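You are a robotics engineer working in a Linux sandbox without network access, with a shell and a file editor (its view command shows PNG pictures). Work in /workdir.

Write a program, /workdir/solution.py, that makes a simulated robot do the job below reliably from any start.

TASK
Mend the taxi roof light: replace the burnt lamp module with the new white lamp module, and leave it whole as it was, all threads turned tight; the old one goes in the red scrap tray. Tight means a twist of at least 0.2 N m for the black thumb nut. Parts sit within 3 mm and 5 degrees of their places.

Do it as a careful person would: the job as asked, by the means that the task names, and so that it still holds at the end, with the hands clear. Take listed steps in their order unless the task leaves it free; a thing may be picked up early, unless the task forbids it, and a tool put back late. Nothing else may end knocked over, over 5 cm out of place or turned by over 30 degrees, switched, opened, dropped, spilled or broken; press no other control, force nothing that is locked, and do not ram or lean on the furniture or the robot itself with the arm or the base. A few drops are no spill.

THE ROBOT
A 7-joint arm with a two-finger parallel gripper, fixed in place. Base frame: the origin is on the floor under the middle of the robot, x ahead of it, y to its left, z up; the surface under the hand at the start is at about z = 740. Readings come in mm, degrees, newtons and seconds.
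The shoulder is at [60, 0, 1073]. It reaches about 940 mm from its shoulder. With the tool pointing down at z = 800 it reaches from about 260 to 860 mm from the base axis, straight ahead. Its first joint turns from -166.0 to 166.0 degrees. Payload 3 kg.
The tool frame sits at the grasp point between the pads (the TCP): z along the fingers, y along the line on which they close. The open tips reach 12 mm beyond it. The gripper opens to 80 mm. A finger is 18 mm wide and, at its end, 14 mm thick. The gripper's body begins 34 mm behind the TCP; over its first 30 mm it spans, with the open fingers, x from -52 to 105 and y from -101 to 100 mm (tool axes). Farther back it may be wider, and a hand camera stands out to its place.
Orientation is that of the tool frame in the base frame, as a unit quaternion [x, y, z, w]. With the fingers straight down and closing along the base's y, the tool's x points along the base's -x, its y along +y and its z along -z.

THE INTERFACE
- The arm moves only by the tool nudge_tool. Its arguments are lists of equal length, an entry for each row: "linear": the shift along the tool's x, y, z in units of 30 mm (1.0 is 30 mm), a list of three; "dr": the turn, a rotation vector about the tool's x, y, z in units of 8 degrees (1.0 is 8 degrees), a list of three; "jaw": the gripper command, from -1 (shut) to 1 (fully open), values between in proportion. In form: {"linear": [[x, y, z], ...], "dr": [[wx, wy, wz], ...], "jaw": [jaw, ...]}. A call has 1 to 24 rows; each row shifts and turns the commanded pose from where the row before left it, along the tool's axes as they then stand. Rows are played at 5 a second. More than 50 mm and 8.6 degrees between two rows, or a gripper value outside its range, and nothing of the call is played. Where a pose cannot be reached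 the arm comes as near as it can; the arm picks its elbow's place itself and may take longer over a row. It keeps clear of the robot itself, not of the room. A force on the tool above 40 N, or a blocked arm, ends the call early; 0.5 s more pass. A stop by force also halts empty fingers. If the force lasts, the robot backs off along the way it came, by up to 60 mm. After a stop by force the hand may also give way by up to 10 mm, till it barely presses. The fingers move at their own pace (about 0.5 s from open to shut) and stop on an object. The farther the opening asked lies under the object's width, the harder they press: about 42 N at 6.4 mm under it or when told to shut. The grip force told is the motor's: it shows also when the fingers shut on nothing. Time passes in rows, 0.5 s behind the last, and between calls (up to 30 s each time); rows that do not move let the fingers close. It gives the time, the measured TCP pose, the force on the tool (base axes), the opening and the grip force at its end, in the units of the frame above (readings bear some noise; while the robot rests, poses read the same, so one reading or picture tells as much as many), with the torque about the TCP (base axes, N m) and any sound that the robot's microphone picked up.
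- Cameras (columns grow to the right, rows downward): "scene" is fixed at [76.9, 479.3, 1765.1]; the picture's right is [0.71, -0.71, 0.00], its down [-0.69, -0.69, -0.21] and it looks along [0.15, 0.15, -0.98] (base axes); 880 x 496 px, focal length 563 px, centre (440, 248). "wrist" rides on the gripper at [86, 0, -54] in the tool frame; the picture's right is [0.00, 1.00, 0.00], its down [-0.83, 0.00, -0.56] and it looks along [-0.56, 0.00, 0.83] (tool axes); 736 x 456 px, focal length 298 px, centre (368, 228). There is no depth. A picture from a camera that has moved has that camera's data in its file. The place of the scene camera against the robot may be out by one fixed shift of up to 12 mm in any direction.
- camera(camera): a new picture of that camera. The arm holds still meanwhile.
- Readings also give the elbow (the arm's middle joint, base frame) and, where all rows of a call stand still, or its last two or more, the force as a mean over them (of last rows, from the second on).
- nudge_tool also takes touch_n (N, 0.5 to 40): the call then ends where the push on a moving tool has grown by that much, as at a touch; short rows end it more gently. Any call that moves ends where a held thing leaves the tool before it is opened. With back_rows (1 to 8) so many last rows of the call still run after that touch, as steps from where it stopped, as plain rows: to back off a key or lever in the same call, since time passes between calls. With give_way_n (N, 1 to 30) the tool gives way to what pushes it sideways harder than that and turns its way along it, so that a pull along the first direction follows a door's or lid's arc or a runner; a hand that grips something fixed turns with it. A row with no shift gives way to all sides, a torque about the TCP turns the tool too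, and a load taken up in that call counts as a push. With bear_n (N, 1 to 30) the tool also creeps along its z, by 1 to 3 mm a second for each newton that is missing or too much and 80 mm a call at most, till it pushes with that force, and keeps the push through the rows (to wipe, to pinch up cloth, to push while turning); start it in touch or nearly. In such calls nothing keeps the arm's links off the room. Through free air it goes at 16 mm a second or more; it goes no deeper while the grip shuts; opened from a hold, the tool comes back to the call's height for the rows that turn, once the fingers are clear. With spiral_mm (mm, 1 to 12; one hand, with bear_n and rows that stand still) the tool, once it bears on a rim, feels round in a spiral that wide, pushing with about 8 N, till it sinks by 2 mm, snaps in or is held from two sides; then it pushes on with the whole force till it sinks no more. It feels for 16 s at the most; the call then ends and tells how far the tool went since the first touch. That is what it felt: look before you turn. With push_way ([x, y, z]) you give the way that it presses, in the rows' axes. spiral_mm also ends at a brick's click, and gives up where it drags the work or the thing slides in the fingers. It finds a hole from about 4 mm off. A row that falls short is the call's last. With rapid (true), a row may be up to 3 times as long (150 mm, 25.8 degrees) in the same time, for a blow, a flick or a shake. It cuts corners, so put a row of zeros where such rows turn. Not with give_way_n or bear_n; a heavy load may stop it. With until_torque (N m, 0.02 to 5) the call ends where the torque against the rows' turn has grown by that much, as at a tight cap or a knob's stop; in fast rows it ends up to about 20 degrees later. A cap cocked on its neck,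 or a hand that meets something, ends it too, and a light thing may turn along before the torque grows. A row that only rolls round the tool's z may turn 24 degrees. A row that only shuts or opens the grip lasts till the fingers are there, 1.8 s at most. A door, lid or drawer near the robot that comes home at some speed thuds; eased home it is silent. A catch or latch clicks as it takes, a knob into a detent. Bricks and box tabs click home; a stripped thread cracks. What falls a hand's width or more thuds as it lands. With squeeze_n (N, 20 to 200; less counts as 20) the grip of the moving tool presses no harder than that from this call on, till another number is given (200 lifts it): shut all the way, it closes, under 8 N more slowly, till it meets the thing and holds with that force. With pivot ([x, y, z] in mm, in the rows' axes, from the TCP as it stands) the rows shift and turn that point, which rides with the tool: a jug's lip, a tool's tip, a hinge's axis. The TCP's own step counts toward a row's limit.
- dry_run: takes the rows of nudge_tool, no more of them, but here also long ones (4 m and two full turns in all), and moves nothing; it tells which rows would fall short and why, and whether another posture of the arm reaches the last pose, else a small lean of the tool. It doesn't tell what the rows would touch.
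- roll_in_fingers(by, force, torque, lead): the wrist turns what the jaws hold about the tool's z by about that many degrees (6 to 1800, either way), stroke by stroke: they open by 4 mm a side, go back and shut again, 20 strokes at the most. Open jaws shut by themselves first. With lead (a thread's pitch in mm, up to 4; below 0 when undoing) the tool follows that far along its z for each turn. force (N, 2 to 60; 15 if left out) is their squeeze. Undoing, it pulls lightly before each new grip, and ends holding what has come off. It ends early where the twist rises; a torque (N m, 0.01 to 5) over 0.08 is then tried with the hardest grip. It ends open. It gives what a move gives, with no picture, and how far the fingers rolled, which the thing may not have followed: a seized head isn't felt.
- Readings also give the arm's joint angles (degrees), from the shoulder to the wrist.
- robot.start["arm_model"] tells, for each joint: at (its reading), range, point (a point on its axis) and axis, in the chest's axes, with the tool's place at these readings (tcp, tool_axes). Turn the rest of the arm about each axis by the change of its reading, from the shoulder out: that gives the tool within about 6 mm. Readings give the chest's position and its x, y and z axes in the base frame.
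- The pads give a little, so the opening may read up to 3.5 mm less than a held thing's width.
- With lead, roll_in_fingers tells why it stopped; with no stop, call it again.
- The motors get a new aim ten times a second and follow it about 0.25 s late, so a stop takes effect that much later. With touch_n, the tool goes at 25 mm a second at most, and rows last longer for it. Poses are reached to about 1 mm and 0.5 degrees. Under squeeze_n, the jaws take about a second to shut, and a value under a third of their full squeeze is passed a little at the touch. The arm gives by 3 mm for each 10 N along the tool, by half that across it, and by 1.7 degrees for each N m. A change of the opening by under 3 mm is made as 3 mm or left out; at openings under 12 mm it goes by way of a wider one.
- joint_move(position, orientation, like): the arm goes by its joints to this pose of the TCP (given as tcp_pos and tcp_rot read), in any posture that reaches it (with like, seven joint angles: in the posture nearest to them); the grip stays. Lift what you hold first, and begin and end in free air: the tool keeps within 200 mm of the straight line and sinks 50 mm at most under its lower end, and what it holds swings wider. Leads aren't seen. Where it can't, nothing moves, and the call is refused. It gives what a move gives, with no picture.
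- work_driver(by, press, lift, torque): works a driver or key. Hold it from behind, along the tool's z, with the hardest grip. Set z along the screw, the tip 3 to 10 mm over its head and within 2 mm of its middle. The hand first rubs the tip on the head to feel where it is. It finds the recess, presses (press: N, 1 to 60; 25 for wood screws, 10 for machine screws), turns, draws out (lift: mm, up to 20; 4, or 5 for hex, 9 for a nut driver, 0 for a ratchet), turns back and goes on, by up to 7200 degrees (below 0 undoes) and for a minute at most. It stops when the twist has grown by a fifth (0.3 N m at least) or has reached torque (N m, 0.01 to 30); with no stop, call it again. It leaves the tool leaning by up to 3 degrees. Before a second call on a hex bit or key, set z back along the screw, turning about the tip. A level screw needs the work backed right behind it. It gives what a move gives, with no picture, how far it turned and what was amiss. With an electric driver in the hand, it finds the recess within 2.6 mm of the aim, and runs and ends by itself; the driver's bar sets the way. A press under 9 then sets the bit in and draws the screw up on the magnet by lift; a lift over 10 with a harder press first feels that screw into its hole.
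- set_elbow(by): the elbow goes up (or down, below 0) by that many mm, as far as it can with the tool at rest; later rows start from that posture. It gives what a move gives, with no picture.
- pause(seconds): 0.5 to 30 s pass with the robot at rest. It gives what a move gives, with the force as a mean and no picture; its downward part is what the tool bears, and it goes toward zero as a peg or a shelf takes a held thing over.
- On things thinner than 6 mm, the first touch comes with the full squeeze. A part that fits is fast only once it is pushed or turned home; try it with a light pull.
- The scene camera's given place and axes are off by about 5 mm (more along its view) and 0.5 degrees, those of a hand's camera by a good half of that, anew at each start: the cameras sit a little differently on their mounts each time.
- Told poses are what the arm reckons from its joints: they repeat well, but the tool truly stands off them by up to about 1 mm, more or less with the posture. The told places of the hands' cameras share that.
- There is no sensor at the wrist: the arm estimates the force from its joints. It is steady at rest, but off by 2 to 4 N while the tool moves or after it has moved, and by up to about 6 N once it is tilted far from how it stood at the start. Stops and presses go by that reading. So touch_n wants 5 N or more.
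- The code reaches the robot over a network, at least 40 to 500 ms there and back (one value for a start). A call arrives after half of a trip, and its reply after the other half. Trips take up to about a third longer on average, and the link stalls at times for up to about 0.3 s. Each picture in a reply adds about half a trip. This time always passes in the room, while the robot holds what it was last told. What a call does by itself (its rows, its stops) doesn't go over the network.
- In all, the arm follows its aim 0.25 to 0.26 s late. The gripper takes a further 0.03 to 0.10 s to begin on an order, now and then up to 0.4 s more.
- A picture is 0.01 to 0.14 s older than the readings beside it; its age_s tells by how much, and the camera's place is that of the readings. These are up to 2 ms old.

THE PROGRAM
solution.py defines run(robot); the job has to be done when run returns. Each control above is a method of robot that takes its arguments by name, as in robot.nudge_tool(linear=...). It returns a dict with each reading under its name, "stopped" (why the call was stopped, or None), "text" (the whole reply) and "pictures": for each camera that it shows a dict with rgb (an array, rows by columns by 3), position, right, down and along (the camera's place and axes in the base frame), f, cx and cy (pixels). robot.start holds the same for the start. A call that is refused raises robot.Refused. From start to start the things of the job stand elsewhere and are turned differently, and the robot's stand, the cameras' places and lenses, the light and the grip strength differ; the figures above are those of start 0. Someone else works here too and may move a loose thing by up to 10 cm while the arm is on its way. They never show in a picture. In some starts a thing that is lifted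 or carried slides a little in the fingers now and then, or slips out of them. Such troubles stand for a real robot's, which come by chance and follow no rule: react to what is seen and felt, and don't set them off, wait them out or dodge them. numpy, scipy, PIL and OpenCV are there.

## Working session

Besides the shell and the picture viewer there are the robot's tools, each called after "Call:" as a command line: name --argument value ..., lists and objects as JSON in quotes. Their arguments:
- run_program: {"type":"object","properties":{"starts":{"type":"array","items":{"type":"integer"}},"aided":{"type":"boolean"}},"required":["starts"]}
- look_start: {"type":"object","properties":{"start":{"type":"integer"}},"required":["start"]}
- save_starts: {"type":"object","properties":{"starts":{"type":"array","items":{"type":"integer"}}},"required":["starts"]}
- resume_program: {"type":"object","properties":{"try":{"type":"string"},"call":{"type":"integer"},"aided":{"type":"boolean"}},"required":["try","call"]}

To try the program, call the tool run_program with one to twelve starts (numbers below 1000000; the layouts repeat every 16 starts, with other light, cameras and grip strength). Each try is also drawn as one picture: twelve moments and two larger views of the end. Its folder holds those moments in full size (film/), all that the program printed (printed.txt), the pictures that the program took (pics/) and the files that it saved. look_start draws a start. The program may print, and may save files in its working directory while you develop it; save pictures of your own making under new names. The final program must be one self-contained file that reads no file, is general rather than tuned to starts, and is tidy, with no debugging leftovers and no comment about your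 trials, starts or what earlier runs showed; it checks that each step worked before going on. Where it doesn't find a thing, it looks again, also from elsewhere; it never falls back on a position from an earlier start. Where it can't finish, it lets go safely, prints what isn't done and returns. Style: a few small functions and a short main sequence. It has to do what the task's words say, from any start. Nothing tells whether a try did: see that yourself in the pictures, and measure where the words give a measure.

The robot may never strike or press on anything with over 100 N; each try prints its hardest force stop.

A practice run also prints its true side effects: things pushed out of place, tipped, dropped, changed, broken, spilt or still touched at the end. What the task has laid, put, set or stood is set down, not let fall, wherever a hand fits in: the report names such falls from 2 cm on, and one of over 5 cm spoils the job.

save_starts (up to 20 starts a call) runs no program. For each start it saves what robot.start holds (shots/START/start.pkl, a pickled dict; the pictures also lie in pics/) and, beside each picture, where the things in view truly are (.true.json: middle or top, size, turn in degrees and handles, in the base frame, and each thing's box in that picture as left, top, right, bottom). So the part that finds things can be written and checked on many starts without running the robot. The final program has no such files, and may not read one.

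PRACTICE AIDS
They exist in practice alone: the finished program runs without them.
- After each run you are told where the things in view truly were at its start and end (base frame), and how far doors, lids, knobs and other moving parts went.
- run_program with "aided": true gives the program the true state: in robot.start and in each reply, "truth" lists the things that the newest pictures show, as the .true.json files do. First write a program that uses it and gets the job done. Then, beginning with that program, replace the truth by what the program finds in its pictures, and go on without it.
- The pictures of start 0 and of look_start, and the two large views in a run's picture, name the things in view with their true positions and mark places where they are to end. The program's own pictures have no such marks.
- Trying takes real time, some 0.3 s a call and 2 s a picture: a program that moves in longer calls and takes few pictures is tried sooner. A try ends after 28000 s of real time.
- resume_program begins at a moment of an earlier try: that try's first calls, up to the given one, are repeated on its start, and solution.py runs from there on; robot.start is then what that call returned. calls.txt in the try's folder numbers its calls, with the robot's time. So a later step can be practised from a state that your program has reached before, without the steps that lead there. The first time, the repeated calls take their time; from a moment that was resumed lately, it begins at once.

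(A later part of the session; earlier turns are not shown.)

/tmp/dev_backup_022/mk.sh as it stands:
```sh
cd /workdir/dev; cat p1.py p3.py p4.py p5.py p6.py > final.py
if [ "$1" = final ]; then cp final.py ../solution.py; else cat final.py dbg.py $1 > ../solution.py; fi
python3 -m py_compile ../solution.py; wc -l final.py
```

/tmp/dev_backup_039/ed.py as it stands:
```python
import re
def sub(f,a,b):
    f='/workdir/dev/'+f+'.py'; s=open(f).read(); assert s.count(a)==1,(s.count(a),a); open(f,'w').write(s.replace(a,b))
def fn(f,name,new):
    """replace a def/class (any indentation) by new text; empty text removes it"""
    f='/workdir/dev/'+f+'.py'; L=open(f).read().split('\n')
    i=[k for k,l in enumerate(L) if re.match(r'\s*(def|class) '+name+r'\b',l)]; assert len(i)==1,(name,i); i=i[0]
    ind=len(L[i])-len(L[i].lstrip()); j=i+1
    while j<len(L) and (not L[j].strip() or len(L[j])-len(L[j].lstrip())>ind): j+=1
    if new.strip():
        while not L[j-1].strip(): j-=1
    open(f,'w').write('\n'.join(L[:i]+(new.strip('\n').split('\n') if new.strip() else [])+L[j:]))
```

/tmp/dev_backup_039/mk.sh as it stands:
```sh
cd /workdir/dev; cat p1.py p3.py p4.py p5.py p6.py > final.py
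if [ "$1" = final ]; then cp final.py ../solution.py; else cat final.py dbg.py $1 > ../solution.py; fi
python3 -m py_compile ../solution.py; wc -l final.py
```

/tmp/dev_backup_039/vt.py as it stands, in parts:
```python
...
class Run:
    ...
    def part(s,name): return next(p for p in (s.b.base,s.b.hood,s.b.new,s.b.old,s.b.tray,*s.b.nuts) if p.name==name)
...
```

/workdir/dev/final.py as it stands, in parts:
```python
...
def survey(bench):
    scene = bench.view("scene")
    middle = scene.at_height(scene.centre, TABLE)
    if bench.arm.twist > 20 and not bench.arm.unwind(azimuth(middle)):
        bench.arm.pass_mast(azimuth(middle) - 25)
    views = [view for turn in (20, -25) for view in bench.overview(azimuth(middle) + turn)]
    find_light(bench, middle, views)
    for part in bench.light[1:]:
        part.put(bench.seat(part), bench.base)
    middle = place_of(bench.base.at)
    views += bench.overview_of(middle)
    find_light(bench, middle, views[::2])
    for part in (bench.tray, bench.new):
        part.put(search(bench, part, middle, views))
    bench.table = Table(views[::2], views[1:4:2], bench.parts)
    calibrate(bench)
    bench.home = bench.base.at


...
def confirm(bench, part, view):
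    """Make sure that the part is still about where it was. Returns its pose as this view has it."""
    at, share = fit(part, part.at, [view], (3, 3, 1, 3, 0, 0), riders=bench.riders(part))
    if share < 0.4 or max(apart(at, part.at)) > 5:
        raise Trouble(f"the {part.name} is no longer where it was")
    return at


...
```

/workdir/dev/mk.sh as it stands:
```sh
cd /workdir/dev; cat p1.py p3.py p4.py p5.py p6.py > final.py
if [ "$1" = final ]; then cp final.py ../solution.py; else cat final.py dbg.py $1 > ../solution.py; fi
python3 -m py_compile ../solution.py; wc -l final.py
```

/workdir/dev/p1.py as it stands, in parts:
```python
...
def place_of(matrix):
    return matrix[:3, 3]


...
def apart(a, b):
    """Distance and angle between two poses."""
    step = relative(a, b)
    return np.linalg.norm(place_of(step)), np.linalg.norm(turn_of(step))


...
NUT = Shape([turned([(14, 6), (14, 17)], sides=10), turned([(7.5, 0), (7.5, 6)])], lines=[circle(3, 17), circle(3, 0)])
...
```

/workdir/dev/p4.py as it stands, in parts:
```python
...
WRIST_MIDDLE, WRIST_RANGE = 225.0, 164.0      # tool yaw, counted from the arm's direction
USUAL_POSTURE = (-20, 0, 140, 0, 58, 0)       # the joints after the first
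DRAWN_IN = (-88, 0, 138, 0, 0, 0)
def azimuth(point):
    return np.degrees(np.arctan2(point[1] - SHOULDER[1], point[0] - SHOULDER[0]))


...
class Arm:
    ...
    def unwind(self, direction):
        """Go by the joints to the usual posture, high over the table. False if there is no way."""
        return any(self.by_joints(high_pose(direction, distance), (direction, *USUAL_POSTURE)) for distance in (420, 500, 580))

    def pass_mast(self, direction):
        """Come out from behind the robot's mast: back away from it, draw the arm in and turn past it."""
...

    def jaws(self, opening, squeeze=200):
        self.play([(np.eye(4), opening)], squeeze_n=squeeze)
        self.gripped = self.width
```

Call:
run_program --starts '[108,274]' --aided true

```text
start 108: the program ran to its end; ended at 26 s after 14 calls; force stops 0; side effects: none; picture: runs/042_start108/film.png
truly, at the start (base frame, mm): roof light base middle [223.0, 670.0, 756.0], turned -18.0 degrees; yellow taxi hood middle [223.0, 670.0, 789.0], turned -18.0 degrees; white lamp module middle [63.0, 840.0, 747.0], turned 148.0 degrees; black thumb nut middle [92.0, 712.0, 767.0], turned -18.0 degrees; black thumb nut middle [354.0, 627.0, 767.0], turned -18.0 degrees; red scrap tray top [410.0, 442.0, 744.0], turned -53.0 degrees
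truly, at the end (base frame, mm): roof light base middle [223.0, 670.0, 756.0], turned -18.0 degrees; yellow taxi hood middle [223.0, 670.0, 789.0], turned -18.0 degrees; white lamp module middle [63.0, 840.0, 747.0], turned 148.0 degrees; black thumb nut middle [92.0, 712.0, 767.0], turned -18.0 degrees; black thumb nut middle [354.0, 627.0, 767.0], turned -18.0 degrees; red scrap tray top [410.0, 442.0, 744.0], turned -53.0 degrees; red scrap tray middle [410.0, 442.0, 757.0], turned -53.0 degrees; red arrow face middle [613.0, 323.0, 758.0], turned 45.0 degrees
start [ 56. -48.  50. 139.  36.  79.  87.] [-128.  351. 1109. -180.    0.  180.] [0.0, 0.0, 0.1] None []
  at [ 46. -63.  69. 118.  56.  94.  77.] [-347.  305. 1108. -155.   -0.  180.] [0.9, 0.7, -0.1] None []
  at [ 91. -52.  50. 125.  20.  60.  73.] [-371.  212. 1284. -125.   25.  152.] [0.5, 1.5, -1.5] None []
  at [113. -64.  33. 129.  15.  40.  47.] [-330.   95. 1465. -111.   53.  126.] [-0.1, 1.1, 0.0] None []
  at [136. -76.  17. 133.  10.  21.  22.] [-178.   -5. 1612. -160.   73.   52.] [0.3, -0.3, 1.2] None []
  at [160. -88.   0. 138.   3.   0.  -2.] [  31.   10. 1677.  160.   50.   -0.] [0.0, 0.8, 0.9] None []
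  at [134. -88.   0. 138.   1.   0.  -1.] [  40.   22. 1677.  133.   50.   -0.] [-0.1, 2.6, 1.4] None []
  at [108. -88.  -0. 138.  -1.  -0.   0.] [  51.   28. 1677.  107.   50.   -1.] [-0.3, 0.3, 0.7] None []
  at [ 82. -88.  -0. 138.  -3.   0.   2.] [  64.   30. 1677.   81.   50.   -1.] [-0.5, 0.9, 0.3] None []
  at [ 55. -88.   0. 138.   0.   0.  -0.] [  76.   24. 1677.   55.   50.   -0.] [-0.3, 3.2, 1.4] None []
  at [ 55. -71.   0. 138.   1.  14.  -0.] [ 199.  200. 1593.   56.   82.    1.] [-0.5, 1.5, 1.8] None []
  at [ 54. -54.   0. 139.   1.  29.  -1.] [ 284.  322. 1437. -125.   66.  180.] [-0.6, 3.1, 1.6] None []
  at [ 53. -37.   1. 140.   2.  44.  -1.] [ 321.  374. 1250. -125.   34.  180.] [-1.0, 1.6, 0.1] None []
end [ 52. -20.   3. 140.   1.  58.  -1.] [ 311.  359. 1074. -125.    2.  180.] [-0.9, 0.3, 1.4] None []

start 274: the program ran to its end; ended at 24 s after 14 calls; force stops 0; side effects: none; picture: runs/042_start274/film.png
truly, at the start (base frame, mm): roof light base middle [168.0, 688.0, 756.0], turned 9.0 degrees; yellow taxi hood middle [168.0, 688.0, 789.0], turned 9.0 degrees; white lamp module middle [79.0, 823.0, 747.0], turned 55.0 degrees; black thumb nut middle [32.0, 666.0, 767.0], turned 9.0 degrees; black thumb nut middle [304.0, 710.0, 767.0], turned 9.0 degrees; red scrap tray top [455.0, 541.0, 744.0], turned 170.0 degrees
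truly, at the end (base frame, mm): roof light base middle [168.0, 688.0, 756.0], turned 9.0 degrees; yellow taxi hood middle [168.0, 688.0, 789.0], turned 9.0 degrees; white lamp module middle [79.0, 823.0, 747.0], turned 55.0 degrees; black thumb nut middle [32.0, 666.0, 767.0], turned 9.0 degrees; black thumb nut middle [304.0, 710.0, 767.0], turned 9.0 degrees; red scrap tray top [455.0, 541.0, 744.0], turned 170.0 degrees; red scrap tray middle [455.0, 541.0, 757.0], turned 170.0 degrees; red arrow face middle [578.0, 288.0, 758.0], turned 45.0 degrees
start [ 52. -38.  66. 140.  39.  63.  93.] [-177.  371. 1020.  180.    0.  180.] [0.0, 0.0, 0.0] None []
  at [ 46. -52.  86. 118.  54.  76.  87.] [-404.  295. 1019. -155.    0. -180.] [0.6, 0.8, -2.3] None []
  at [ 75. -60.  65. 123.  40.  56.  65.] [-434.  223. 1213. -124.   25.  151.] [-1.3, 1.7, -3.4] None []
  at [103. -70.  43. 128.  27.  38.  44.] [-380.   69. 1441. -113.   58.  124.] [-1.3, 1.0, 0.0] None []
  at [131. -79.  22. 133.  14.  19.  21.] [-189.  -44. 1612. -174.   72.   38.] [-1.9, 0.8, -1.4] None []
  at [160. -88.   0. 138.   1.   0.  -1.] [  32.   10. 1677.  160.   50.    0.] [-1.6, 2.6, -2.9] None []
  at [134. -88.  -0. 138.  -1.  -0.   0.] [  39.   22. 1677.  134.   50.   -0.] [0.2, 1.7, -1.5] None []
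  at [108. -88.  -0. 138.  -2.  -0.   2.] [  51.   29. 1677.  107.   50.   -0.] [-1.7, 1.1, -2.3] None []
  at [ 82. -88.  -1. 138.  -4.  -0.   3.] [  65.   30. 1677.   81.   50.   -0.] [-1.8, 2.3, -0.4] None []
  at [ 55. -88.  -0. 138.  -2.  -0.   1.] [  77.   25. 1677.   55.   50.    0.] [-1.5, 0.9, -0.7] None []
  at [ 55. -71.  -0. 138.  -1.  14.   1.] [ 200.  199. 1594.   56.   82.    2.] [-1.6, 1.4, -0.5] None []
  at [ 55. -54.   0. 139.  -0.  29.   1.] [ 286.  321. 1437. -126.   66.  180.] [-0.5, 0.6, -0.6] None []
  at [ 54. -37.   1. 140.   1.  43.   0.] [ 322.  373. 1250. -126.   34.  180.] [-0.4, -0.6, -1.4] None []
end [ 53. -20.   2. 140.   1.  58.  -1.] [ 311.  359. 1074. -125.    2. -180.] [0.4, -0.8, -0.6] None []
```

```bash
cd /workdir/dev; python3 - <<'E'
from ed import *
sub('p4','''    def jaws(self''','''    def get_ready(self, direction):
        if self.twist > 20 and not self.unwind(direction) and azimuth(place_of(self.at)) > MAST_DIRECTION - 35:
            self.pass_mast(direction - 25)

    def jaws(self''')
sub('p4','''USUAL_POSTURE = ''','''MAST_DIRECTION = 143.0                        # of the mast on the robot's own plate, seen from the shoulder
USUAL_POSTURE = ''')
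sub('p5','''    if bench.arm.twist > 20 and not bench.arm.unwind(azimuth(middle)):
        bench.arm.pass_mast(azimuth(middle) - 25)
''','''    bench.arm.get_ready(azimuth(middle))
''')
sub('p5','''    if share < 0.4 or max(apart(at, part.at)) > 5:
''','''    distance, angle = apart(at, part.at)
    if share < 0.4 or distance > 5 or angle > (10 if part.shape is NUT else 5):
''')
E
sh mk.sh final; sed -n 75,400p p1.py; sed -n 335,385p p6.py
```

```text
1563 final.py
    """Pose b in the frame of pose a."""
    return np.linalg.solve(a, b)


def apart(a, b):
    """Distance and angle between two poses."""
    step = relative(a, b)
    return np.linalg.norm(place_of(step)), np.linalg.norm(turn_of(step))


def wrap(angle, period=360.0):
    return (angle + period / 2) % period - period / 2


def aligned(matrix, yaw, period):
    """The same pose of a symmetric part, named so that its yaw is nearest to the given one."""
    return matrix @ pose(yaw=period * np.round((yaw - yaw_of(matrix)) / period))


# ---------------------------------------------------------------- shapes of the parts

def rectangle(length, width, z, x=0.0, y=0.0):
    return np.array([[x + i * length / 2, y + j * width / 2, z]
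                     for i, j in ((1, 1), (-1, 1), (-1, -1), (1, -1), (1, 1))])


def circle(radius, z, x=0.0, sides=16):
    angles = np.radians(np.linspace(0, 360, sides + 1))
    return np.column_stack([x + radius * np.cos(angles), radius * np.sin(angles), z + 0 * angles])


def block(length, width, bottom, top, x=0.0, y=0.0, fillet=0.0):
    core = np.vstack([rectangle(length - 2 * fillet, width - 2 * fillet, z, x, y)
                      for z in (bottom + fillet, top - fillet)])
    ball = [np.array(d) / np.linalg.norm(d) for d in itertools.product((-1, 0, 1), repeat=3) if any(d)]
    return np.vstack([core + fillet * d for d in ball])


def turned(profile, x=0.0, sides=16):
    return np.vstack([circle(radius, z, x, sides) for radius, z in profile])


def faces_of(solid):
    return np.unique(ConvexHull(solid).equations.round(5), axis=0)


def edges_of(solid):
    """Both ends of each edge of a convex solid, and the normals of the two faces that meet there."""
    hull = ConvexHull(solid)
    normals = hull.equations[:, :3]
    for face, neighbours in enumerate(hull.neighbors):
        for k, other in enumerate(neighbours):
            if other > face and normals[face] @ normals[other] < 0.999:
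                yield *solid[np.delete(hull.simplices[face], k)], normals[face], normals[other]


def cloud(low, high, pitch=12.0):
    """Points on the bottom and the top of a box."""
    xs, ys = (np.linspace(a, b, int((b - a) / pitch) + 2) for a, b in zip(low[:2], high[:2]))
    return np.array(list(itertools.product(xs, ys, (low[2], high[2]))))


class Shape:
    """Convex solids, pegs of another colour and lines seen on them, and screens that may hide some of it."""

    def __init__(self, solids, pegs=(), lines=(), screens=(), spacing=2.0):
        self.solids = [faces_of(solid) for solid in [*solids, *pegs, *screens]]
        self.boxes = [(solid.min(axis=0), solid.max(axis=0)) for solid in [*solids, *pegs, *screens]]
        self.cloud = np.vstack([cloud(*box) for box in self.boxes])
        self.corners = np.vstack(solids)[ConvexHull(np.vstack(solids)).vertices]
        self.middle = (self.corners.min(axis=0) + self.corners.max(axis=0)) / 2
        edges = [edge for solid in solids for edge in edges_of(solid)]
        edges += [(a, b, -left, -right) for peg in pegs for a, b, left, right in edges_of(peg)]
        edges += [(a, b, (0, 0, 1), (0, 0, -1)) for line in lines for a, b in zip(line, line[1:])]
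        samples = []
        for a, b, left, right in edges:
            length = np.linalg.norm(b - a)
            count = int(np.ceil(length / spacing))
            samples += [(a + (b - a) * (k + 0.5) / count, (b - a) / length, left, right) for k in range(count)]
        self.points, self.tangents, self.left, self.right = np.array(samples).transpose(1, 0, 2)

    def hides(self, at, points, eye):
        """Which of the points the shape, standing at `at`, hides from `eye`."""
        points, eye = local(at, points), local(at, eye)
        hidden = np.zeros(len(points), bool)
        for faces in self.solids:
            start = points @ faces[:, :3].T + faces[:, 3] + 0.05
            rate = (eye - points) @ faces[:, :3].T + 1e-9
            enter = np.where(rate < 0, -start / rate, 0).max(axis=1)
            leave = np.where(rate > 0, -start / rate, 1).min(axis=1)
            hidden |= enter < leave
        return hidden

    def outline(self, at, eye):
        """Which edge samples lie between a face turned to `eye` and one turned away."""
        sight = local(at, eye) - self.points
        return np.flatnonzero((sight * self.left).sum(axis=1) * (sight * self.right).sum(axis=1) < 0)

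    def resting(self, turn):
        """The turned shape, set on its lowest corner."""
        corner = self.corners[apply(turn, self.corners)[:, 2].argmin()]
        return shifted(turn, *(corner * (1, 1, 0) - apply(turn, corner)))

    def lying(self, turn):
        """The turned shape, resting with its middle over the origin."""
        rest = self.resting(turn)
        return shifted(rest, *-apply(rest, self.middle)[:2])

    def distance(self, at, points):
        """About how near the nearest of the points is; never too much."""
        points, nearest = local(at, points), np.inf
        for box, faces in zip(self.boxes, self.solids):
            gaps = np.linalg.norm(points - points.clip(*box), axis=1)
            near = gaps < 20
            gaps[near] = np.maximum(gaps[near], (points[near] @ faces[:, :3].T + faces[:, 3]).max(axis=1))
            nearest = min(nearest, gaps.min())
        return nearest


def finger(side):
    """A solid that encloses one finger, in the tool frame with the jaws shut."""
    return np.vstack([rectangle(width, thick, z, y=side * thick / 2)
                      for width, thick, z in ((19, 15, 12), (21, 19, -8), (24, 29, -34))])


def holder(x, end):
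    """The outer rim of one of the two brackets of a module's socket."""
    return np.array([[x + end * along, across, DECK + RIM]
                     for along, across in ((14, -12.4), (26.4, -12.4), (26.4, 12.4), (14, 12.4))])


def base_shape(filled):
    """The light's base with modules in the given sockets."""
    return Shape([block(320, 70, 0, DECK, fillet=3)], [turned([(3, DECK), (3, 30.7), (1.7, 32)], x) for x in STUDS],
                 [holder(x, end) for x in SOCKETS for end in (-1, 1)],
                 [block(47, 19, DECK, DECK + 16, x) for x in filled], spacing=3)


BASE = base_shape(SOCKETS)
HOOD = Shape([np.vstack([rectangle(210, 57.6, 0), rectangle(209.4, 38, 70)]), *(block(54, 36, 0, TAB, x) for x in (-129, 129))],
             lines=[circle(3.6, TAB, x) for x in STUDS], spacing=3)
NUT = Shape([turned([(14, 6), (14, 17)], sides=10), turned([(7.5, 0), (7.5, 6)])], lines=[circle(3, 17), circle(3, 0)])
MODULE = Shape([block(46.2, 18.2, 0, 15.1, fillet=1.5)], [turned([(5, 15.1), (3.8, 16.6)], x) for x in (-14, 0, 14)])
TRAY = Shape([np.vstack([turned([(10, 0), (10, 35)]) + corner for corner in rectangle(87, 117, 0)])], spacing=4)
FINGERS = {side: Shape([finger(side)], spacing=10) for side in (-1, 1)}
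HAND = np.vstack([cloud((-32, -103, -100), (32, 103, -34)),       # the gripper's body,
                  cloud((-52, -45, -64), (-32, 45, -44)),
                  cloud((-75, -45, -130), (-32, 45, -64)),        # its rear housing
                  cloud((32, -25, -100), (112, 25, -49))])        # and the camera
    arm.move(over_nut(bench, nut, STROKE - 3))
    shut(bench, nut, nut.width)
    hold = relative(arm.at, bench.seat(nut) @ pose(z=THREAD, yaw=STROKE - 3))
    height, force = arm.at[2, 3], arm.reading["ft_force"][2]
    arm.rise(5, 2)
    if arm.at[2, 3] - height > 3.5 and force - arm.reading["ft_force"][2] < 5:
        nut.put(arm.at @ hold)
        return True
    arm.rise(-5, 2)
    arm.jaws(33)
    return False


def remove_nut(bench, nut):
    if nut.holder is bench.base:
        review(bench)
        reach_for_nut(bench, nut)
        spin(bench, nut, THREAD - turns_undone(bench, nut))
        for _ in range(10):
            spin(bench, nut, 0.4)
            if comes_off(bench, nut):
                break
        else:
            raise Trouble("a nut does not come off its stud")
        lift(bench, nut, 15)
        park(bench, nut)


def firm_stroke(bench, nut):
    """One slow stroke with the hardest grip. True if the twist got firm and the jaws rode over the nut's corners."""
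    arm, widths, twists = bench.arm, [], []
    arm.move(over_nut(bench, nut, STROKE))
    shut(bench, nut, nut.width)
    for _ in range(10):
        widths.append(arm.width)
        arm.play([(pose(yaw=STROKE / 5), 0)])
        twists.append(arm.reading["wrist_torque"][2])
    widths.append(arm.width)
    arm.jaws(34)
    return np.ptp(twists) > FIRM_TWIST and max(widths - np.minimum.accumulate(widths)) > 0.55


def tighten(bench, nut):
    firm = 0
    for _ in range(24):
        firm += firm_stroke(bench, nut)
        if firm == 2:
            return True
    return False
```

```bash
cd /workdir/dev; cat p3.py; python3 - <<'E'
import ast,re
s=open('final.py').read(); t=ast.parse(s)
names=[n.name for n in ast.walk(t) if isinstance(n,(ast.FunctionDef,ast.ClassDef))]+[x.id for n in t.body if isinstance(n,ast.Assign) for tt in n.targets for x in ast.walk(tt) if isinstance(x,ast.Name)]+[a.asname or a.name for n in t.body if isinstance(n,(ast.Import,ast.ImportFrom)) for a in n.names]
print('unused',[n for n in set(names) if len(re.findall(r'\b'+n+r'\b',s))<2]); print(max(map(len,s.split('\n'))))
E
grep -nE "truth|open\(|imwrite|print\(|pickle|start [0-9]|trial" final.py
```

```text
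# ---------------------------------------------------------------- seeing

LYING = (10, 10, 0, 10, 0, 0)                 # freedom of a part that lies flat (see fit)

Match = namedtuple("Match", "view points normals edges found lengthwise")


def colours_of(image):
    """Masks of the colours that matter, judged against the table's tan to be rid of the colour cast."""
    red, green, blue = image.transpose(2, 0, 1)
    tan = (green > 0.76 * red) & (green < 0.98 * red) & (blue > 0.45 * red) & (green - blue > 0.14 * red) & (red > 70)
    red, green, blue = (image / np.median(image[tan] if tan.any() else image[0], axis=0)).transpose(2, 0, 1)
    return {"table": (abs(green - red) < 0.1 * red) & (blue > 0.78 * green) & (blue < 1.11 * green) & (green > 0.4),
            "white": (blue > 1.14 * green) & (green > 0.9 * red) & (green > 0.8),
            "dark": (blue > 0.95 * green) & (green > 0.78 * red) & (green < np.where(blue > 1.1 * green, 0.72, 0.55)),
            "yellow": (blue < np.where(green > 1.2, 0.9, 0.62) * green) & (green > 0.8 * red) & (green > 0.25),
            "red": (green < 0.68 * red) & (red > 0.3)}


def closed(mask, gap):
    return cv2.morphologyEx(mask.astype(np.uint8), cv2.MORPH_CLOSE, np.ones((gap, gap)))


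def blobs(mask):
    """The convex outline of each patch of a mask, and the share of it that the patch fills."""
    for contour in cv2.findContours(closed(mask, 3), cv2.RETR_EXTERNAL, cv2.CHAIN_APPROX_SIMPLE)[0]:
        if cv2.contourArea(contour) > 30:
            hull = cv2.convexHull(contour).astype(np.float32)
            yield hull, cv2.contourArea(contour) / cv2.contourArea(hull)


def large_patches(mask, share):
    """The patches of a mask that have at least that share of the largest one's area, without specks."""
    patches = ndimage.label(ndimage.binary_opening(ndimage.median_filter(mask, 5), iterations=3))[0]
    sizes = np.bincount(patches[patches > 0], minlength=2)
    return sizes[patches] >= max(share * sizes.max(), 1)


def overlap(a, b):
    both = cv2.intersectConvexConvex(a, b)[0]
    return both / max(cv2.contourArea(a) + cv2.contourArea(b) - both, 1.0)


class View:
    """A picture with its camera, and the shapes (with their poses) that may hide something in it."""

    def __init__(self, picture, mount, screens):
        self.image = cv2.GaussianBlur(picture["rgb"].astype(np.float32), (0, 0), 0.7) + 1
        self.colours = colours_of(self.image)
        self.told = np.eye(4)
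        self.told[:3] = np.column_stack([picture[key] for key in ("right", "down", "along", "position")])
        self.camera = self.told @ mount
        self.focal, self.centre = picture["f"], np.array([picture["cx"], picture["cy"]]) - 0.5
        self.screens = screens

    def project(self, points):
        seen = local(self.camera, points)
        return self.centre + self.focal * seen[..., :2] / np.maximum(seen[..., 2:], 1.0)

    def at_height(self, pixel, z):
        ray = self.camera[:3, :3] @ [*(pixel - self.centre) / self.focal, 1]
        return place_of(self.camera) + ray * (z - self.camera[2, 3]) / min(ray[2], -0.01)

    def inside(self, pixels, border=4):
        return ((pixels > border) & (pixels < np.array(self.image.shape[1::-1]) - border)).all(axis=-1)

    def sees(self, points, screens):
        seen = self.inside(self.project(points))
        for screen, at in screens.values():
            seen[seen] = ~screen.hides(at, points[seen], place_of(self.camera))
        return seen

    def sample(self, mask, points):
        pixels = np.moveaxis(self.project(points)[..., ::-1], -1, 0)
        return ndimage.map_coordinates(mask, pixels, order=0)

    def hull(self, shape, at):
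        return cv2.convexHull(self.project(apply(at, shape.corners)).astype(np.float32))


def match_edges(view, part, placed, search):
    """Pair each visible outline sample with a strong picture edge near it, best one where the part's colour ends."""
    shape, at = placed[part]
    shown = shape.outline(at, place_of(view.camera))
    shown = shown[view.sees(apply(at, shape.points[shown]), {**view.screens, **placed})]
    points = apply(at, shape.points[shown])
    pixels = view.project(points)
    along, outward = (view.project(points + 0.1 * way[shown] @ at[:3, :3].T) - pixels
                      for way in (shape.tangents, shape.left + shape.right))
    normals = along[:, ::-1] * (1, -1) / (np.linalg.norm(along, axis=1, keepdims=True) + 1e-9)
    normals[(normals * outward).sum(axis=1) < 0] *= -1
    steps = np.arange(-search - 2, search + 2.1, 0.5)
    grid = (pixels[:, None] + steps[:, None] * normals[:, None]).T[::-1]
    *rgb, own = (ndimage.map_coordinates(layer, grid, float, order=1, mode="nearest").T
                 for layer in (*view.image.transpose(2, 0, 1), view.colours[part.colour]))
    slope = 2 * np.linalg.norm(np.gradient(rgb, axis=2), axis=0)
    before, here, after = slope[:, 3:-5], slope[:, 4:-4], slope[:, 5:-3]
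    peaks = (here >= before) & (here > after) & (here > 4)
    fitting = 0.2 + outward.any(axis=1, keepdims=True) * own[:, :-8] * (1 - 0.7 * own[:, 8:])
    best = (peaks * fitting * np.sqrt(here) * np.exp(-(steps[4:-4] / search) ** 2)).argmax(axis=1)
    pick = np.arange(len(points)), best
    offset = steps[4:-4][best] + 0.25 * (after - before)[pick] / np.maximum((2 * here - before - after)[pick], 1e-3)
    return Match(view, points, normals, pixels + offset[:, None] * normals, peaks[pick], abs(shape.tangents[shown, 0]) > 0.9)


def fit(part, guess, views, freedom, searches=(8, 5, 3, 2), riders=(), mount_freedom=None):
    """Refine a pose till the part's outline, and that of its riders, lies on the pictures' edges.

    `freedom` is the expected error in x, y, z, yaw, pitch and roll; with `mount_freedom` the camera's
    seat on its mount is fitted too. Returns the pose and the share of the outline that was confirmed."""
    def posed(change):
        if mount_freedom:
            for view, camera in zip(views, cameras):
                view.camera = camera @ pose(*change[6:] * mount_freedom)
        return guess @ pose(*change[:6] * freedom)

    def misses(change):
        move = posed(change) @ np.linalg.inv(at)
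        return np.concatenate([((m.view.project(apply(move, m.points)) - m.edges) * m.normals).sum(axis=1) for m in matches])

    cameras = [view.camera for view in views]
    change = np.zeros(12 if mount_freedom else 6)
    for search in searches:
        at = posed(change)
        placed = {part: (part.shape, at), **{rider: (rider.shape, at @ rider.offset) for rider in riders}}
        matches = [match_edges(view, member, placed, search) for view in views for member in placed]
        found = np.concatenate([m.found for m in matches])
        for _ in range(3):
            weights = found / np.hypot(1, 4 * misses(change) / search)
            change = least_squares(lambda c: np.concatenate([weights * misses(c), c]), change, method="lm").x
    confirmed, lengthwise = found & (abs(misses(change)) < 1.2), np.concatenate([m.lengthwise for m in matches])
    return posed(change), np.mean([confirmed[kind].mean() for kind in (lengthwise, ~lengthwise) if kind.sum() > 10] or 0)


def best_fit(part, views, freedom, others, riders=()):
    """Fit from where the part is thought to be and, unless that is convincing, from other starts around there."""
    fits = []
    for start in (pose(), *others):
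        fits.append(fit(part, part.at @ start, views, freedom, (16, 10, 6, 3, 2), riders))
        if fits[-1][1] > 0.88:
            break
    return max(fits, key=lambda result: result[1])


def sightings(view, part, foot):
    """Poses, with the foot at that height, in which the part covers a patch of its colour; each with a score."""
    for hull, filled in blobs(view.colours[part.colour]):
        def unlike(numbers):
            return 1 - overlap(hull, view.hull(part.shape, pose(*numbers[:2], foot, numbers[2])))

        x, y, _ = view.at_height(np.array(cv2.minAreaRect(hull)[0]), foot + part.shape.middle[2])
        guess = min(([x, y, yaw] for yaw in range(0, part.period, 12)), key=unlike)
        if filled > 0.6 and unlike(guess) < 0.55 and np.hypot(x, y) < 1000:
            options = {"initial_simplex": guess + 5 * np.eye(4, 3), "xatol": 0.3, "fatol": 1}
            best = minimize(unlike, guess, method="Nelder-Mead", options=options)
            if best.fun < 0.3:
                at, share = fit(part, pose(*best.x[:2], foot, best.x[2]), [view], LYING, (4, 3, 2))
                yield share - 2 * best.fun, at
unused []
132
1545:            print(f"{step.__name__}: {trouble}")
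1561:            print("Not done:", ", ".join(left[0].__name__.replace("_", " ") for left in steps[done:]))
1563:    print("The light is mended.")
```

Call:
run_program --starts '[400,401,402,403,404,405,406,407,408,409,410,411]'

```text
start 400: the program ran to its end; ended at 1467 s after 740 calls; force stops 0; side effects: none; picture: runs/043_start400/film.png
truly, at the start (base frame, mm): roof light base middle [207.0, 703.0, 756.0], turned -93.0 degrees; yellow taxi hood middle [207.0, 703.0, 789.0], turned -93.0 degrees; white lamp module middle [1.0, 820.0, 747.0], turned -173.0 degrees; black thumb nut middle [214.0, 841.0, 767.0], turned -93.0 degrees; black thumb nut middle [201.0, 565.0, 767.0], turned -93.0 degrees; red scrap tray top [488.0, 562.0, 744.0], turned -37.0 degrees
truly, at the end (base frame, mm): roof light base middle [208.0, 702.0, 756.0], turned -93.0 degrees; yellow taxi hood middle [208.0, 703.0, 789.0], turned -93.0 degrees; black thumb nut middle [215.0, 840.0, 767.0], turned 103.0 degrees; black thumb nut middle [202.0, 564.0, 767.0], turned -111.0 degrees; burnt lamp module middle [490.0, 564.0, 751.0], turned -127.0 degrees; red scrap tray top [489.0, 563.0, 744.0], turned -37.0 degrees
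The light is mended.

start 401: the program ran to its end; ended at 1973 s after 955 calls; force stops 0; side effects: none; picture: runs/043_start401/film.png
truly, at the start (base frame, mm): roof light base middle [290.0, 710.0, 756.0], turned -19.0 degrees; yellow taxi hood middle [290.0, 710.0, 789.0], turned -19.0 degrees; white lamp module middle [69.0, 694.0, 747.0], turned 173.0 degrees; black thumb nut middle [159.0, 756.0, 767.0], turned -19.0 degrees; black thumb nut middle [420.0, 664.0, 767.0], turned -19.0 degrees; red scrap tray top [567.0, 582.0, 744.0], turned -72.0 degrees
truly, at the end (base frame, mm): roof light base middle [289.0, 711.0, 756.0], turned -20.0 degrees; yellow taxi hood middle [289.0, 711.0, 789.0], turned -20.0 degrees; black thumb nut middle [159.0, 757.0, 767.0], turned 105.0 degrees; black thumb nut middle [419.0, 665.0, 767.0], turned 142.0 degrees; burnt lamp module middle [566.0, 581.0, 751.0], turned -72.0 degrees; red scrap tray top [567.0, 582.0, 744.0], turned -72.0 degrees
refit_nut: the thumb nut slipped out of the fingers
refit_nut: the thumb nut slipped out of the fingers
The light is mended.

start 402: the program ran to its end; ended at 1155 s after 618 calls; force stops 0; side effects: none; picture: runs/043_start402/film.png
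truly, at the start (base frame, mm): roof light base middle [168.0, 688.0, 756.0], turned 9.0 degrees; yellow taxi hood middle [168.0, 688.0, 789.0], turned 9.0 degrees; white lamp module middle [79.0, 823.0, 747.0], turned 55.0 degrees; black thumb nut middle [32.0, 666.0, 767.0], turned 9.0 degrees; black thumb nut middle [304.0, 710.0, 767.0], turned 9.0 degrees; red scrap tray top [455.0, 541.0, 744.0], turned 170.0 degrees
truly, at the end (base frame, mm): roof light base middle [167.0, 688.0, 756.0], turned 9.0 degrees; yellow taxi hood middle [167.0, 688.0, 789.0], turned 9.0 degrees; black thumb nut middle [31.0, 666.0, 767.0], turned -8.0 degrees; black thumb nut middle [304.0, 709.0, 767.0], turned -9.0 degrees; burnt lamp module middle [456.0, 542.0, 751.0], turned -10.0 degrees; red scrap tray top [455.0, 541.0, 744.0], turned 170.0 degrees
The light is mended.

start 403: the program ran to its end; ended at 1387 s after 723 calls; force stops 0; side effects: none; picture: runs/043_start403/film.png
truly, at the start (base frame, mm): roof light base middle [295.0, 689.0, 756.0], turned -93.0 degrees; yellow taxi hood middle [295.0, 689.0, 789.0], turned -93.0 degrees; white lamp module middle [124.0, 806.0, 747.0], turned 110.0 degrees; black thumb nut middle [302.0, 827.0, 767.0], turned -93.0 degrees; black thumb nut middle [289.0, 551.0, 767.0], turned -93.0 degrees; red scrap tray top [441.0, 524.0, 744.0], turned -44.0 degrees
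truly, at the end (base frame, mm): roof light base middle [296.0, 689.0, 756.0], turned -93.0 degrees; yellow taxi hood middle [296.0, 689.0, 789.0], turned -93.0 degrees; black thumb nut middle [303.0, 826.0, 767.0], turned 175.0 degrees; black thumb nut middle [289.0, 551.0, 767.0], turned 20.0 degrees; burnt lamp module middle [443.0, 526.0, 751.0], turned -44.0 degrees; red scrap tray top [441.0, 525.0, 744.0], turned -44.0 degrees; red scrap tray middle [441.0, 525.0, 757.0], turned -44.0 degrees
The light is mended.

start 404: the program ran to its end; ended at 1192 s after 678 calls; force stops 0; side effects: none; picture: runs/043_start404/film.png
truly, at the start (base frame, mm): roof light base middle [269.0, 692.0, 756.0], turned -42.0 degrees; yellow taxi hood middle [269.0, 692.0, 789.0], turned -42.0 degrees; white lamp module middle [202.0, 605.0, 747.0], turned -54.0 degrees; black thumb nut middle [167.0, 784.0, 767.0], turned -42.0 degrees; black thumb nut middle [371.0, 599.0, 767.0], turned -42.0 degrees; red scrap tray top [528.0, 515.0, 744.0], turned -117.0 degrees; red scrap tray middle [528.0, 515.0, 757.0], turned -117.0 degrees; red arrow face middle [648.0, 288.0, 758.0], turned 45.0 degrees
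truly, at the end (base frame, mm): roof light base middle [269.0, 692.0, 756.0], turned -43.0 degrees; yellow taxi hood middle [269.0, 691.0, 789.0], turned -42.0 degrees; black thumb nut middle [167.0, 785.0, 767.0], turned 154.0 degrees; black thumb nut middle [370.0, 598.0, 767.0], turned 38.0 degrees; burnt lamp module middle [529.0, 515.0, 751.0], turned -118.0 degrees; red scrap tray top [528.0, 515.0, 744.0], turned -117.0 degrees
The light is mended.

start 405: the program ran to its end; ended at 1400 s after 691 calls; force stops 0; side effects: none; picture: runs/043_start405/film.png
truly, at the start (base frame, mm): roof light base middle [337.0, 616.0, 756.0], turned -30.0 degrees; yellow taxi hood middle [337.0, 616.0, 789.0], turned -30.0 degrees; white lamp module middle [66.0, 595.0, 747.0], turned -33.0 degrees; black thumb nut middle [217.0, 685.0, 767.0], turned -30.0 degrees; black thumb nut middle [457.0, 548.0, 767.0], turned -30.0 degrees; red scrap tray top [472.0, 330.0, 744.0], turned 63.0 degrees
truly, at the end (base frame, mm): roof light base middle [338.0, 617.0, 756.0], turned -30.0 degrees; yellow taxi hood middle [338.0, 616.0, 789.0], turned -30.0 degrees; black thumb nut middle [218.0, 686.0, 767.0], turned 125.0 degrees; black thumb nut middle [457.0, 548.0, 767.0], turned -85.0 degrees; burnt lamp module middle [472.0, 330.0, 751.0], turned -118.0 degrees; red scrap tray top [472.0, 330.0, 744.0], turned 63.0 degrees; red scrap tray middle [472.0, 330.0, 757.0], turned 63.0 degrees
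The light is mended.

start 406: the program ran to its end; ended at 1226 s after 701 calls; force stops 0; side effects: none; picture: runs/043_start406/film.png
truly, at the start (base frame, mm): roof light base middle [234.0, 590.0, 756.0], turned 5.0 degrees; yellow taxi hood middle [234.0, 590.0, 789.0], turned 5.0 degrees; white lamp module middle [147.0, 758.0, 747.0], turned -75.0 degrees; black thumb nut middle [97.0, 579.0, 767.0], turned 5.0 degrees; black thumb nut middle [372.0, 601.0, 767.0], turned 5.0 degrees; red scrap tray top [527.0, 387.0, 744.0], turned -15.0 degrees; red scrap tray middle [527.0, 387.0, 757.0], turned -15.0 degrees
truly, at the end (base frame, mm): roof light base middle [234.0, 590.0, 756.0], turned 5.0 degrees; yellow taxi hood middle [235.0, 590.0, 789.0], turned 5.0 degrees; black thumb nut middle [97.0, 579.0, 767.0], turned 59.0 degrees; black thumb nut middle [372.0, 601.0, 767.0], turned -120.0 degrees; burnt lamp module middle [528.0, 389.0, 751.0], turned -105.0 degrees; red scrap tray top [527.0, 387.0, 744.0], turned -15.0 degrees
refit_nut: the thumb nut is no longer where it was
The light is mended.

start 407: the program ran to its end; ended at 1659 s after 742 calls; force stops 0; side effects: none; picture: runs/043_start407/film.png
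truly, at the start (base frame, mm): roof light base middle [254.0, 698.0, 756.0], turned -44.0 degrees; yellow taxi hood middle [254.0, 698.0, 789.0], turned -44.0 degrees; white lamp module middle [114.0, 653.0, 747.0], turned -173.0 degrees; black thumb nut middle [155.0, 793.0, 767.0], turned -44.0 degrees; black thumb nut middle [353.0, 602.0, 767.0], turned -44.0 degrees; red scrap tray top [487.0, 580.0, 744.0], turned -35.0 degrees
truly, at the end (base frame, mm): roof light base middle [254.0, 698.0, 756.0], turned -44.0 degrees; yellow taxi hood middle [254.0, 698.0, 789.0], turned -44.0 degrees; black thumb nut middle [155.0, 794.0, 767.0], turned -66.0 degrees; black thumb nut middle [353.0, 602.0, 767.0], turned 6.0 degrees; burnt lamp module middle [489.0, 582.0, 751.0], turned -125.0 degrees; red scrap tray top [488.0, 581.0, 744.0], turned -35.0 degrees
refit_hood: the hood could not be lifted
refit_hood: the hood is no longer where it was
The light is mended.

start 408: the program ran to its end; ended at 1467 s after 838 calls; force stops 0; side effects: none; picture: runs/043_start408/film.png
truly, at the start (base frame, mm): roof light base middle [342.0, 631.0, 756.0], turned -83.0 degrees; yellow taxi hood middle [342.0, 631.0, 789.0], turned -83.0 degrees; white lamp module middle [100.0, 646.0, 747.0], turned -127.0 degrees; black thumb nut middle [327.0, 768.0, 767.0], turned -83.0 degrees; black thumb nut middle [358.0, 494.0, 767.0], turned -83.0 degrees; red scrap tray top [566.0, 496.0, 744.0], turned -36.0 degrees
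truly, at the end (base frame, mm): roof light base middle [342.0, 630.0, 756.0], turned -84.0 degrees; yellow taxi hood middle [342.0, 631.0, 789.0], turned -84.0 degrees; black thumb nut middle [327.0, 767.0, 767.0], turned 113.0 degrees; black thumb nut middle [357.0, 493.0, 767.0], turned -173.0 degrees; burnt lamp module middle [568.0, 498.0, 751.0], turned -126.0 degrees; red scrap tray top [566.0, 496.0, 744.0], turned -36.0 degrees
refit_nut: the thumb nut is no longer where it was
refit_nut: it is out of the arm's reach
refit_nut: it is out of the arm's reach
The light is mended.

start 409: the program ran to its end; ended at 1326 s after 709 calls; force stops 0; side effects: none; picture: runs/043_start409/film.png
truly, at the start (base frame, mm): roof light base middle [400.0, 602.0, 756.0], turned -91.0 degrees; yellow taxi hood middle [400.0, 602.0, 789.0], turned -91.0 degrees; white lamp module middle [263.0, 811.0, 747.0], turned -75.0 degrees; black thumb nut middle [402.0, 740.0, 767.0], turned -91.0 degrees; black thumb nut middle [397.0, 464.0, 767.0], turned -91.0 degrees; red scrap tray top [510.0, 328.0, 744.0], turned -37.0 degrees
truly, at the end (base frame, mm): roof light base middle [401.0, 600.0, 756.0], turned -91.0 degrees; yellow taxi hood middle [400.0, 600.0, 789.0], turned -91.0 degrees; black thumb nut middle [404.0, 738.0, 767.0], turned -110.0 degrees; black thumb nut middle [398.0, 463.0, 767.0], turned -59.0 degrees; burnt lamp module middle [512.0, 329.0, 751.0], turned -127.0 degrees; red scrap tray top [511.0, 329.0, 744.0], turned -37.0 degrees; red scrap tray middle [511.0, 329.0, 757.0], turned -37.0 degrees
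The light is mended.

start 410: the program ran to its end; ended at 1502 s after 770 calls; force stops 0; side effects: none; picture: runs/043_start410/film.png
truly, at the start (base frame, mm): roof light base middle [235.0, 703.0, 756.0], turned -50.0 degrees; yellow taxi hood middle [235.0, 703.0, 789.0], turned -50.0 degrees; white lamp module middle [64.0, 659.0, 747.0], turned -114.0 degrees; black thumb nut middle [146.0, 809.0, 767.0], turned -50.0 degrees; black thumb nut middle [324.0, 598.0, 767.0], turned -50.0 degrees; red scrap tray top [520.0, 602.0, 744.0], turned -76.0 degrees
truly, at the end (base frame, mm): roof light base middle [235.0, 703.0, 756.0], turned -50.0 degrees; yellow taxi hood middle [235.0, 702.0, 789.0], turned -50.0 degrees; black thumb nut middle [145.0, 808.0, 767.0], turned -91.0 degrees; black thumb nut middle [324.0, 598.0, 767.0], turned 30.0 degrees; burnt lamp module middle [520.0, 601.0, 751.0], turned -76.0 degrees; red scrap tray top [520.0, 602.0, 744.0], turned -76.0 degrees
refit_nut: the thumb nut is no longer where it was
refit_nut: it is out of the arm's reach
refit_nut: it is out of the arm's reach
The light is mended.

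start 411: the program ran to its end; ended at 1188 s after 637 calls; force stops 0; side effects: none; picture: runs/043_start411/film.png
truly, at the start (base frame, mm): roof light base middle [104.0, 574.0, 756.0], turned -50.0 degrees; yellow taxi hood middle [104.0, 574.0, 789.0], turned -50.0 degrees; white lamp module middle [242.0, 559.0, 747.0], turned -18.0 degrees; black thumb nut middle [15.0, 679.0, 767.0], turned -50.0 degrees; black thumb nut middle [193.0, 469.0, 767.0], turned -50.0 degrees; red scrap tray top [405.0, 461.0, 744.0], turned 19.0 degrees; red scrap tray middle [405.0, 461.0, 757.0], turned 19.0 degrees; roof light leaflet middle [462.0, 766.0, 873.0], turned -32.0 degrees
truly, at the end (base frame, mm): roof light base middle [103.0, 574.0, 756.0], turned -49.0 degrees; yellow taxi hood middle [102.0, 574.0, 789.0], turned -49.0 degrees; black thumb nut middle [13.0, 679.0, 767.0], turned 72.0 degrees; black thumb nut middle [192.0, 469.0, 767.0], turned 109.0 degrees; burnt lamp module middle [403.0, 461.0, 751.0], turned -71.0 degrees; red scrap tray top [405.0, 461.0, 744.0], turned 19.0 degrees; red scrap tray middle [405.0, 461.0, 757.0], turned 19.0 degrees
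refit_hood: the hood slid down in the fingers
The light is mended.
```

```bash
cd /workdir; cp solution.py /tmp/solution_043.py; cp -r dev /tmp/dev_backup_043; sh dev/mk.sh
```

```text
1563 final.py
```

View /workdir/runs/043_start408/film.png

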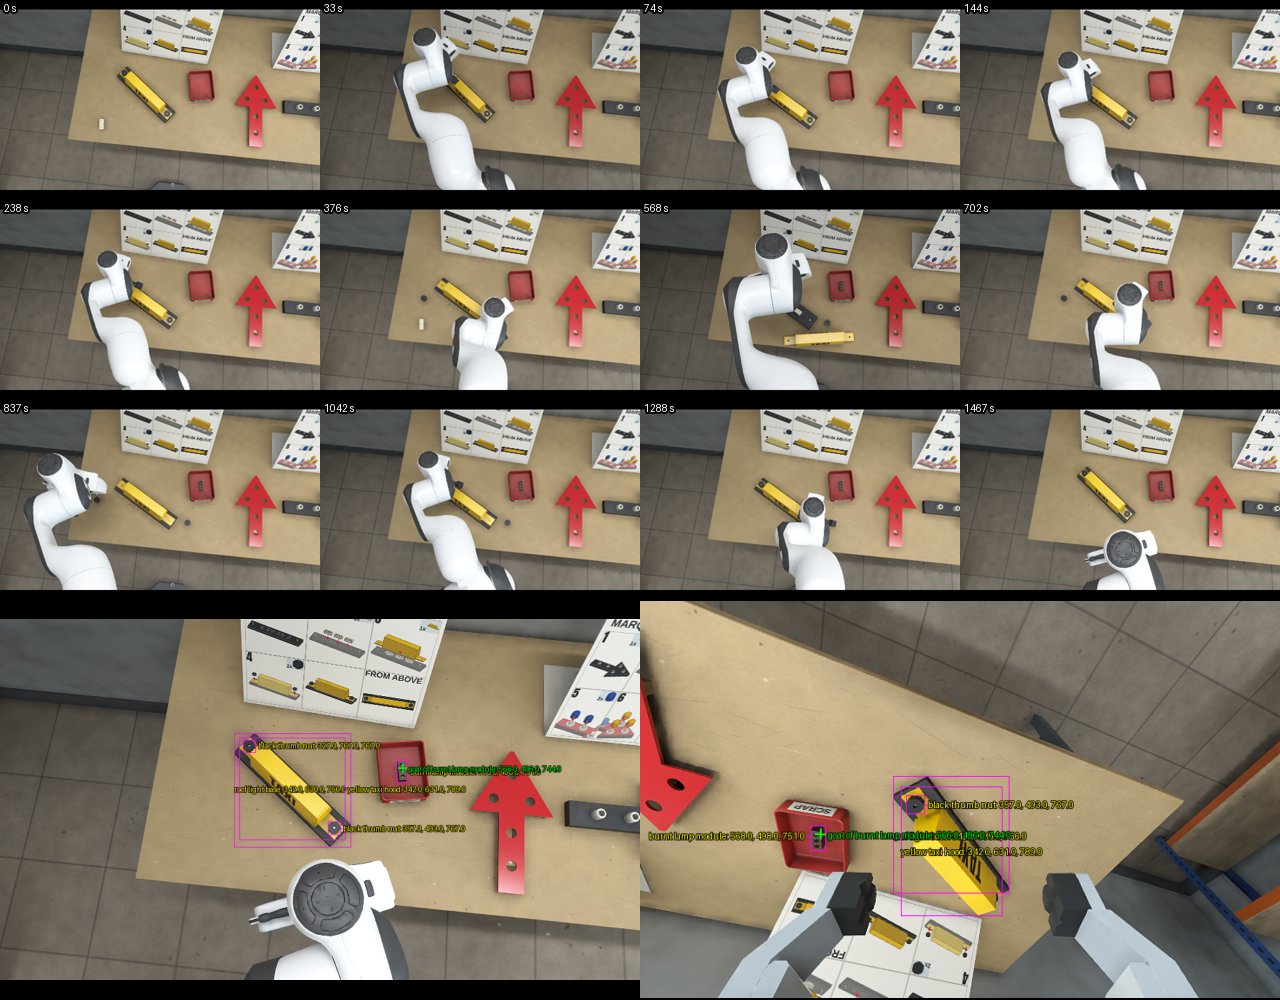

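Call:
run_program --starts '[408,410,401,108,274]' --aided true

```text
start 408: the program ran to its end; ended at 1310 s after 743 calls; force stops 0; side effects: none; picture: runs/044_start408/film.png
truly, at the start (base frame, mm): roof light base middle [342.0, 631.0, 756.0], turned -83.0 degrees; yellow taxi hood middle [342.0, 631.0, 789.0], turned -83.0 degrees; white lamp module middle [100.0, 646.0, 747.0], turned -127.0 degrees; black thumb nut middle [327.0, 768.0, 767.0], turned -83.0 degrees; black thumb nut middle [358.0, 494.0, 767.0], turned -83.0 degrees; red scrap tray top [566.0, 496.0, 744.0], turned -36.0 degrees
truly, at the end (base frame, mm): roof light base middle [343.0, 631.0, 756.0], turned -84.0 degrees; yellow taxi hood middle [343.0, 631.0, 789.0], turned -84.0 degrees; black thumb nut middle [328.0, 769.0, 767.0], turned -101.0 degrees; black thumb nut middle [359.0, 494.0, 767.0], turned 155.0 degrees; burnt lamp module middle [566.0, 495.0, 751.0], turned -126.0 degrees; red scrap tray top [566.0, 496.0, 744.0], turned -36.0 degrees
refit_hood: the hood is no longer where it was
The light is mended.

start 410: the program ran to its end; ended at 1633 s after 843 calls; force stops 0; side effects: none; picture: runs/044_start410/film.png
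truly, at the start (base frame, mm): roof light base middle [235.0, 703.0, 756.0], turned -50.0 degrees; yellow taxi hood middle [235.0, 703.0, 789.0], turned -50.0 degrees; white lamp module middle [64.0, 659.0, 747.0], turned -114.0 degrees; black thumb nut middle [146.0, 809.0, 767.0], turned -50.0 degrees; black thumb nut middle [324.0, 598.0, 767.0], turned -50.0 degrees; red scrap tray top [520.0, 602.0, 744.0], turned -76.0 degrees
truly, at the end (base frame, mm): roof light base middle [236.0, 703.0, 756.0], turned -50.0 degrees; yellow taxi hood middle [235.0, 703.0, 789.0], turned -50.0 degrees; black thumb nut middle [147.0, 808.0, 767.0], turned -136.0 degrees; black thumb nut middle [324.0, 597.0, 767.0], turned -152.0 degrees; burnt lamp module middle [520.0, 601.0, 751.0], turned -76.0 degrees; red scrap tray top [520.0, 602.0, 744.0], turned -76.0 degrees
refit_hood: the hood slipped out of the fingers
The light is mended.

start 401: the program ran to its end; ended at 1438 s after 679 calls; force stops 0; side effects: none; picture: runs/044_start401/film.png
truly, at the start (base frame, mm): roof light base middle [290.0, 710.0, 756.0], turned -19.0 degrees; yellow taxi hood middle [290.0, 710.0, 789.0], turned -19.0 degrees; white lamp module middle [69.0, 694.0, 747.0], turned 173.0 degrees; black thumb nut middle [159.0, 756.0, 767.0], turned -19.0 degrees; black thumb nut middle [420.0, 664.0, 767.0], turned -19.0 degrees; red scrap tray top [567.0, 582.0, 744.0], turned -72.0 degrees
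truly, at the end (base frame, mm): roof light base middle [288.0, 708.0, 756.0], turned -19.0 degrees; yellow taxi hood middle [288.0, 707.0, 789.0], turned -19.0 degrees; black thumb nut middle [158.0, 753.0, 767.0], turned -110.0 degrees; black thumb nut middle [419.0, 663.0, 767.0], turned 145.0 degrees; burnt lamp module middle [565.0, 581.0, 751.0], turned -72.0 degrees; red scrap tray top [567.0, 582.0, 744.0], turned -72.0 degrees
remove_nut: the thumb nut met something on its way down
The light is mended.

start 108: the program ran to its end; ended at 1257 s after 681 calls; force stops 0; side effects: none; picture: runs/044_start108/film.png
truly, at the start (base frame, mm): roof light base middle [223.0, 670.0, 756.0], turned -18.0 degrees; yellow taxi hood middle [223.0, 670.0, 789.0], turned -18.0 degrees; white lamp module middle [63.0, 840.0, 747.0], turned 148.0 degrees; black thumb nut middle [92.0, 712.0, 767.0], turned -18.0 degrees; black thumb nut middle [354.0, 627.0, 767.0], turned -18.0 degrees; red scrap tray top [410.0, 442.0, 744.0], turned -53.0 degrees
truly, at the end (base frame, mm): roof light base middle [221.0, 668.0, 756.0], turned -18.0 degrees; yellow taxi hood middle [221.0, 668.0, 789.0], turned -18.0 degrees; black thumb nut middle [90.0, 710.0, 767.0], turned 35.0 degrees; black thumb nut middle [352.0, 625.0, 767.0], turned -144.0 degrees; burnt lamp module middle [410.0, 443.0, 751.0], turned 37.0 degrees; red scrap tray top [410.0, 442.0, 744.0], turned -53.0 degrees; red scrap tray middle [410.0, 442.0, 757.0], turned -53.0 degrees
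The light is mended.

start 274: the program ran to its end; ended at 1300 s after 720 calls; force stops 0; side effects: none; picture: runs/044_start274/film.png
truly, at the start (base frame, mm): roof light base middle [168.0, 688.0, 756.0], turned 9.0 degrees; yellow taxi hood middle [168.0, 688.0, 789.0], turned 9.0 degrees; white lamp module middle [79.0, 823.0, 747.0], turned 55.0 degrees; black thumb nut middle [32.0, 666.0, 767.0], turned 9.0 degrees; black thumb nut middle [304.0, 710.0, 767.0], turned 9.0 degrees; red scrap tray top [455.0, 541.0, 744.0], turned 170.0 degrees
truly, at the end (base frame, mm): roof light base middle [167.0, 687.0, 756.0], turned 9.0 degrees; yellow taxi hood middle [168.0, 686.0, 789.0], turned 9.0 degrees; black thumb nut middle [31.0, 665.0, 767.0], turned 95.0 degrees; black thumb nut middle [304.0, 709.0, 767.0], turned -8.0 degrees; burnt lamp module middle [449.0, 543.0, 751.0], turned -100.0 degrees; red scrap tray top [455.0, 541.0, 744.0], turned 170.0 degrees
The light is mended.
```

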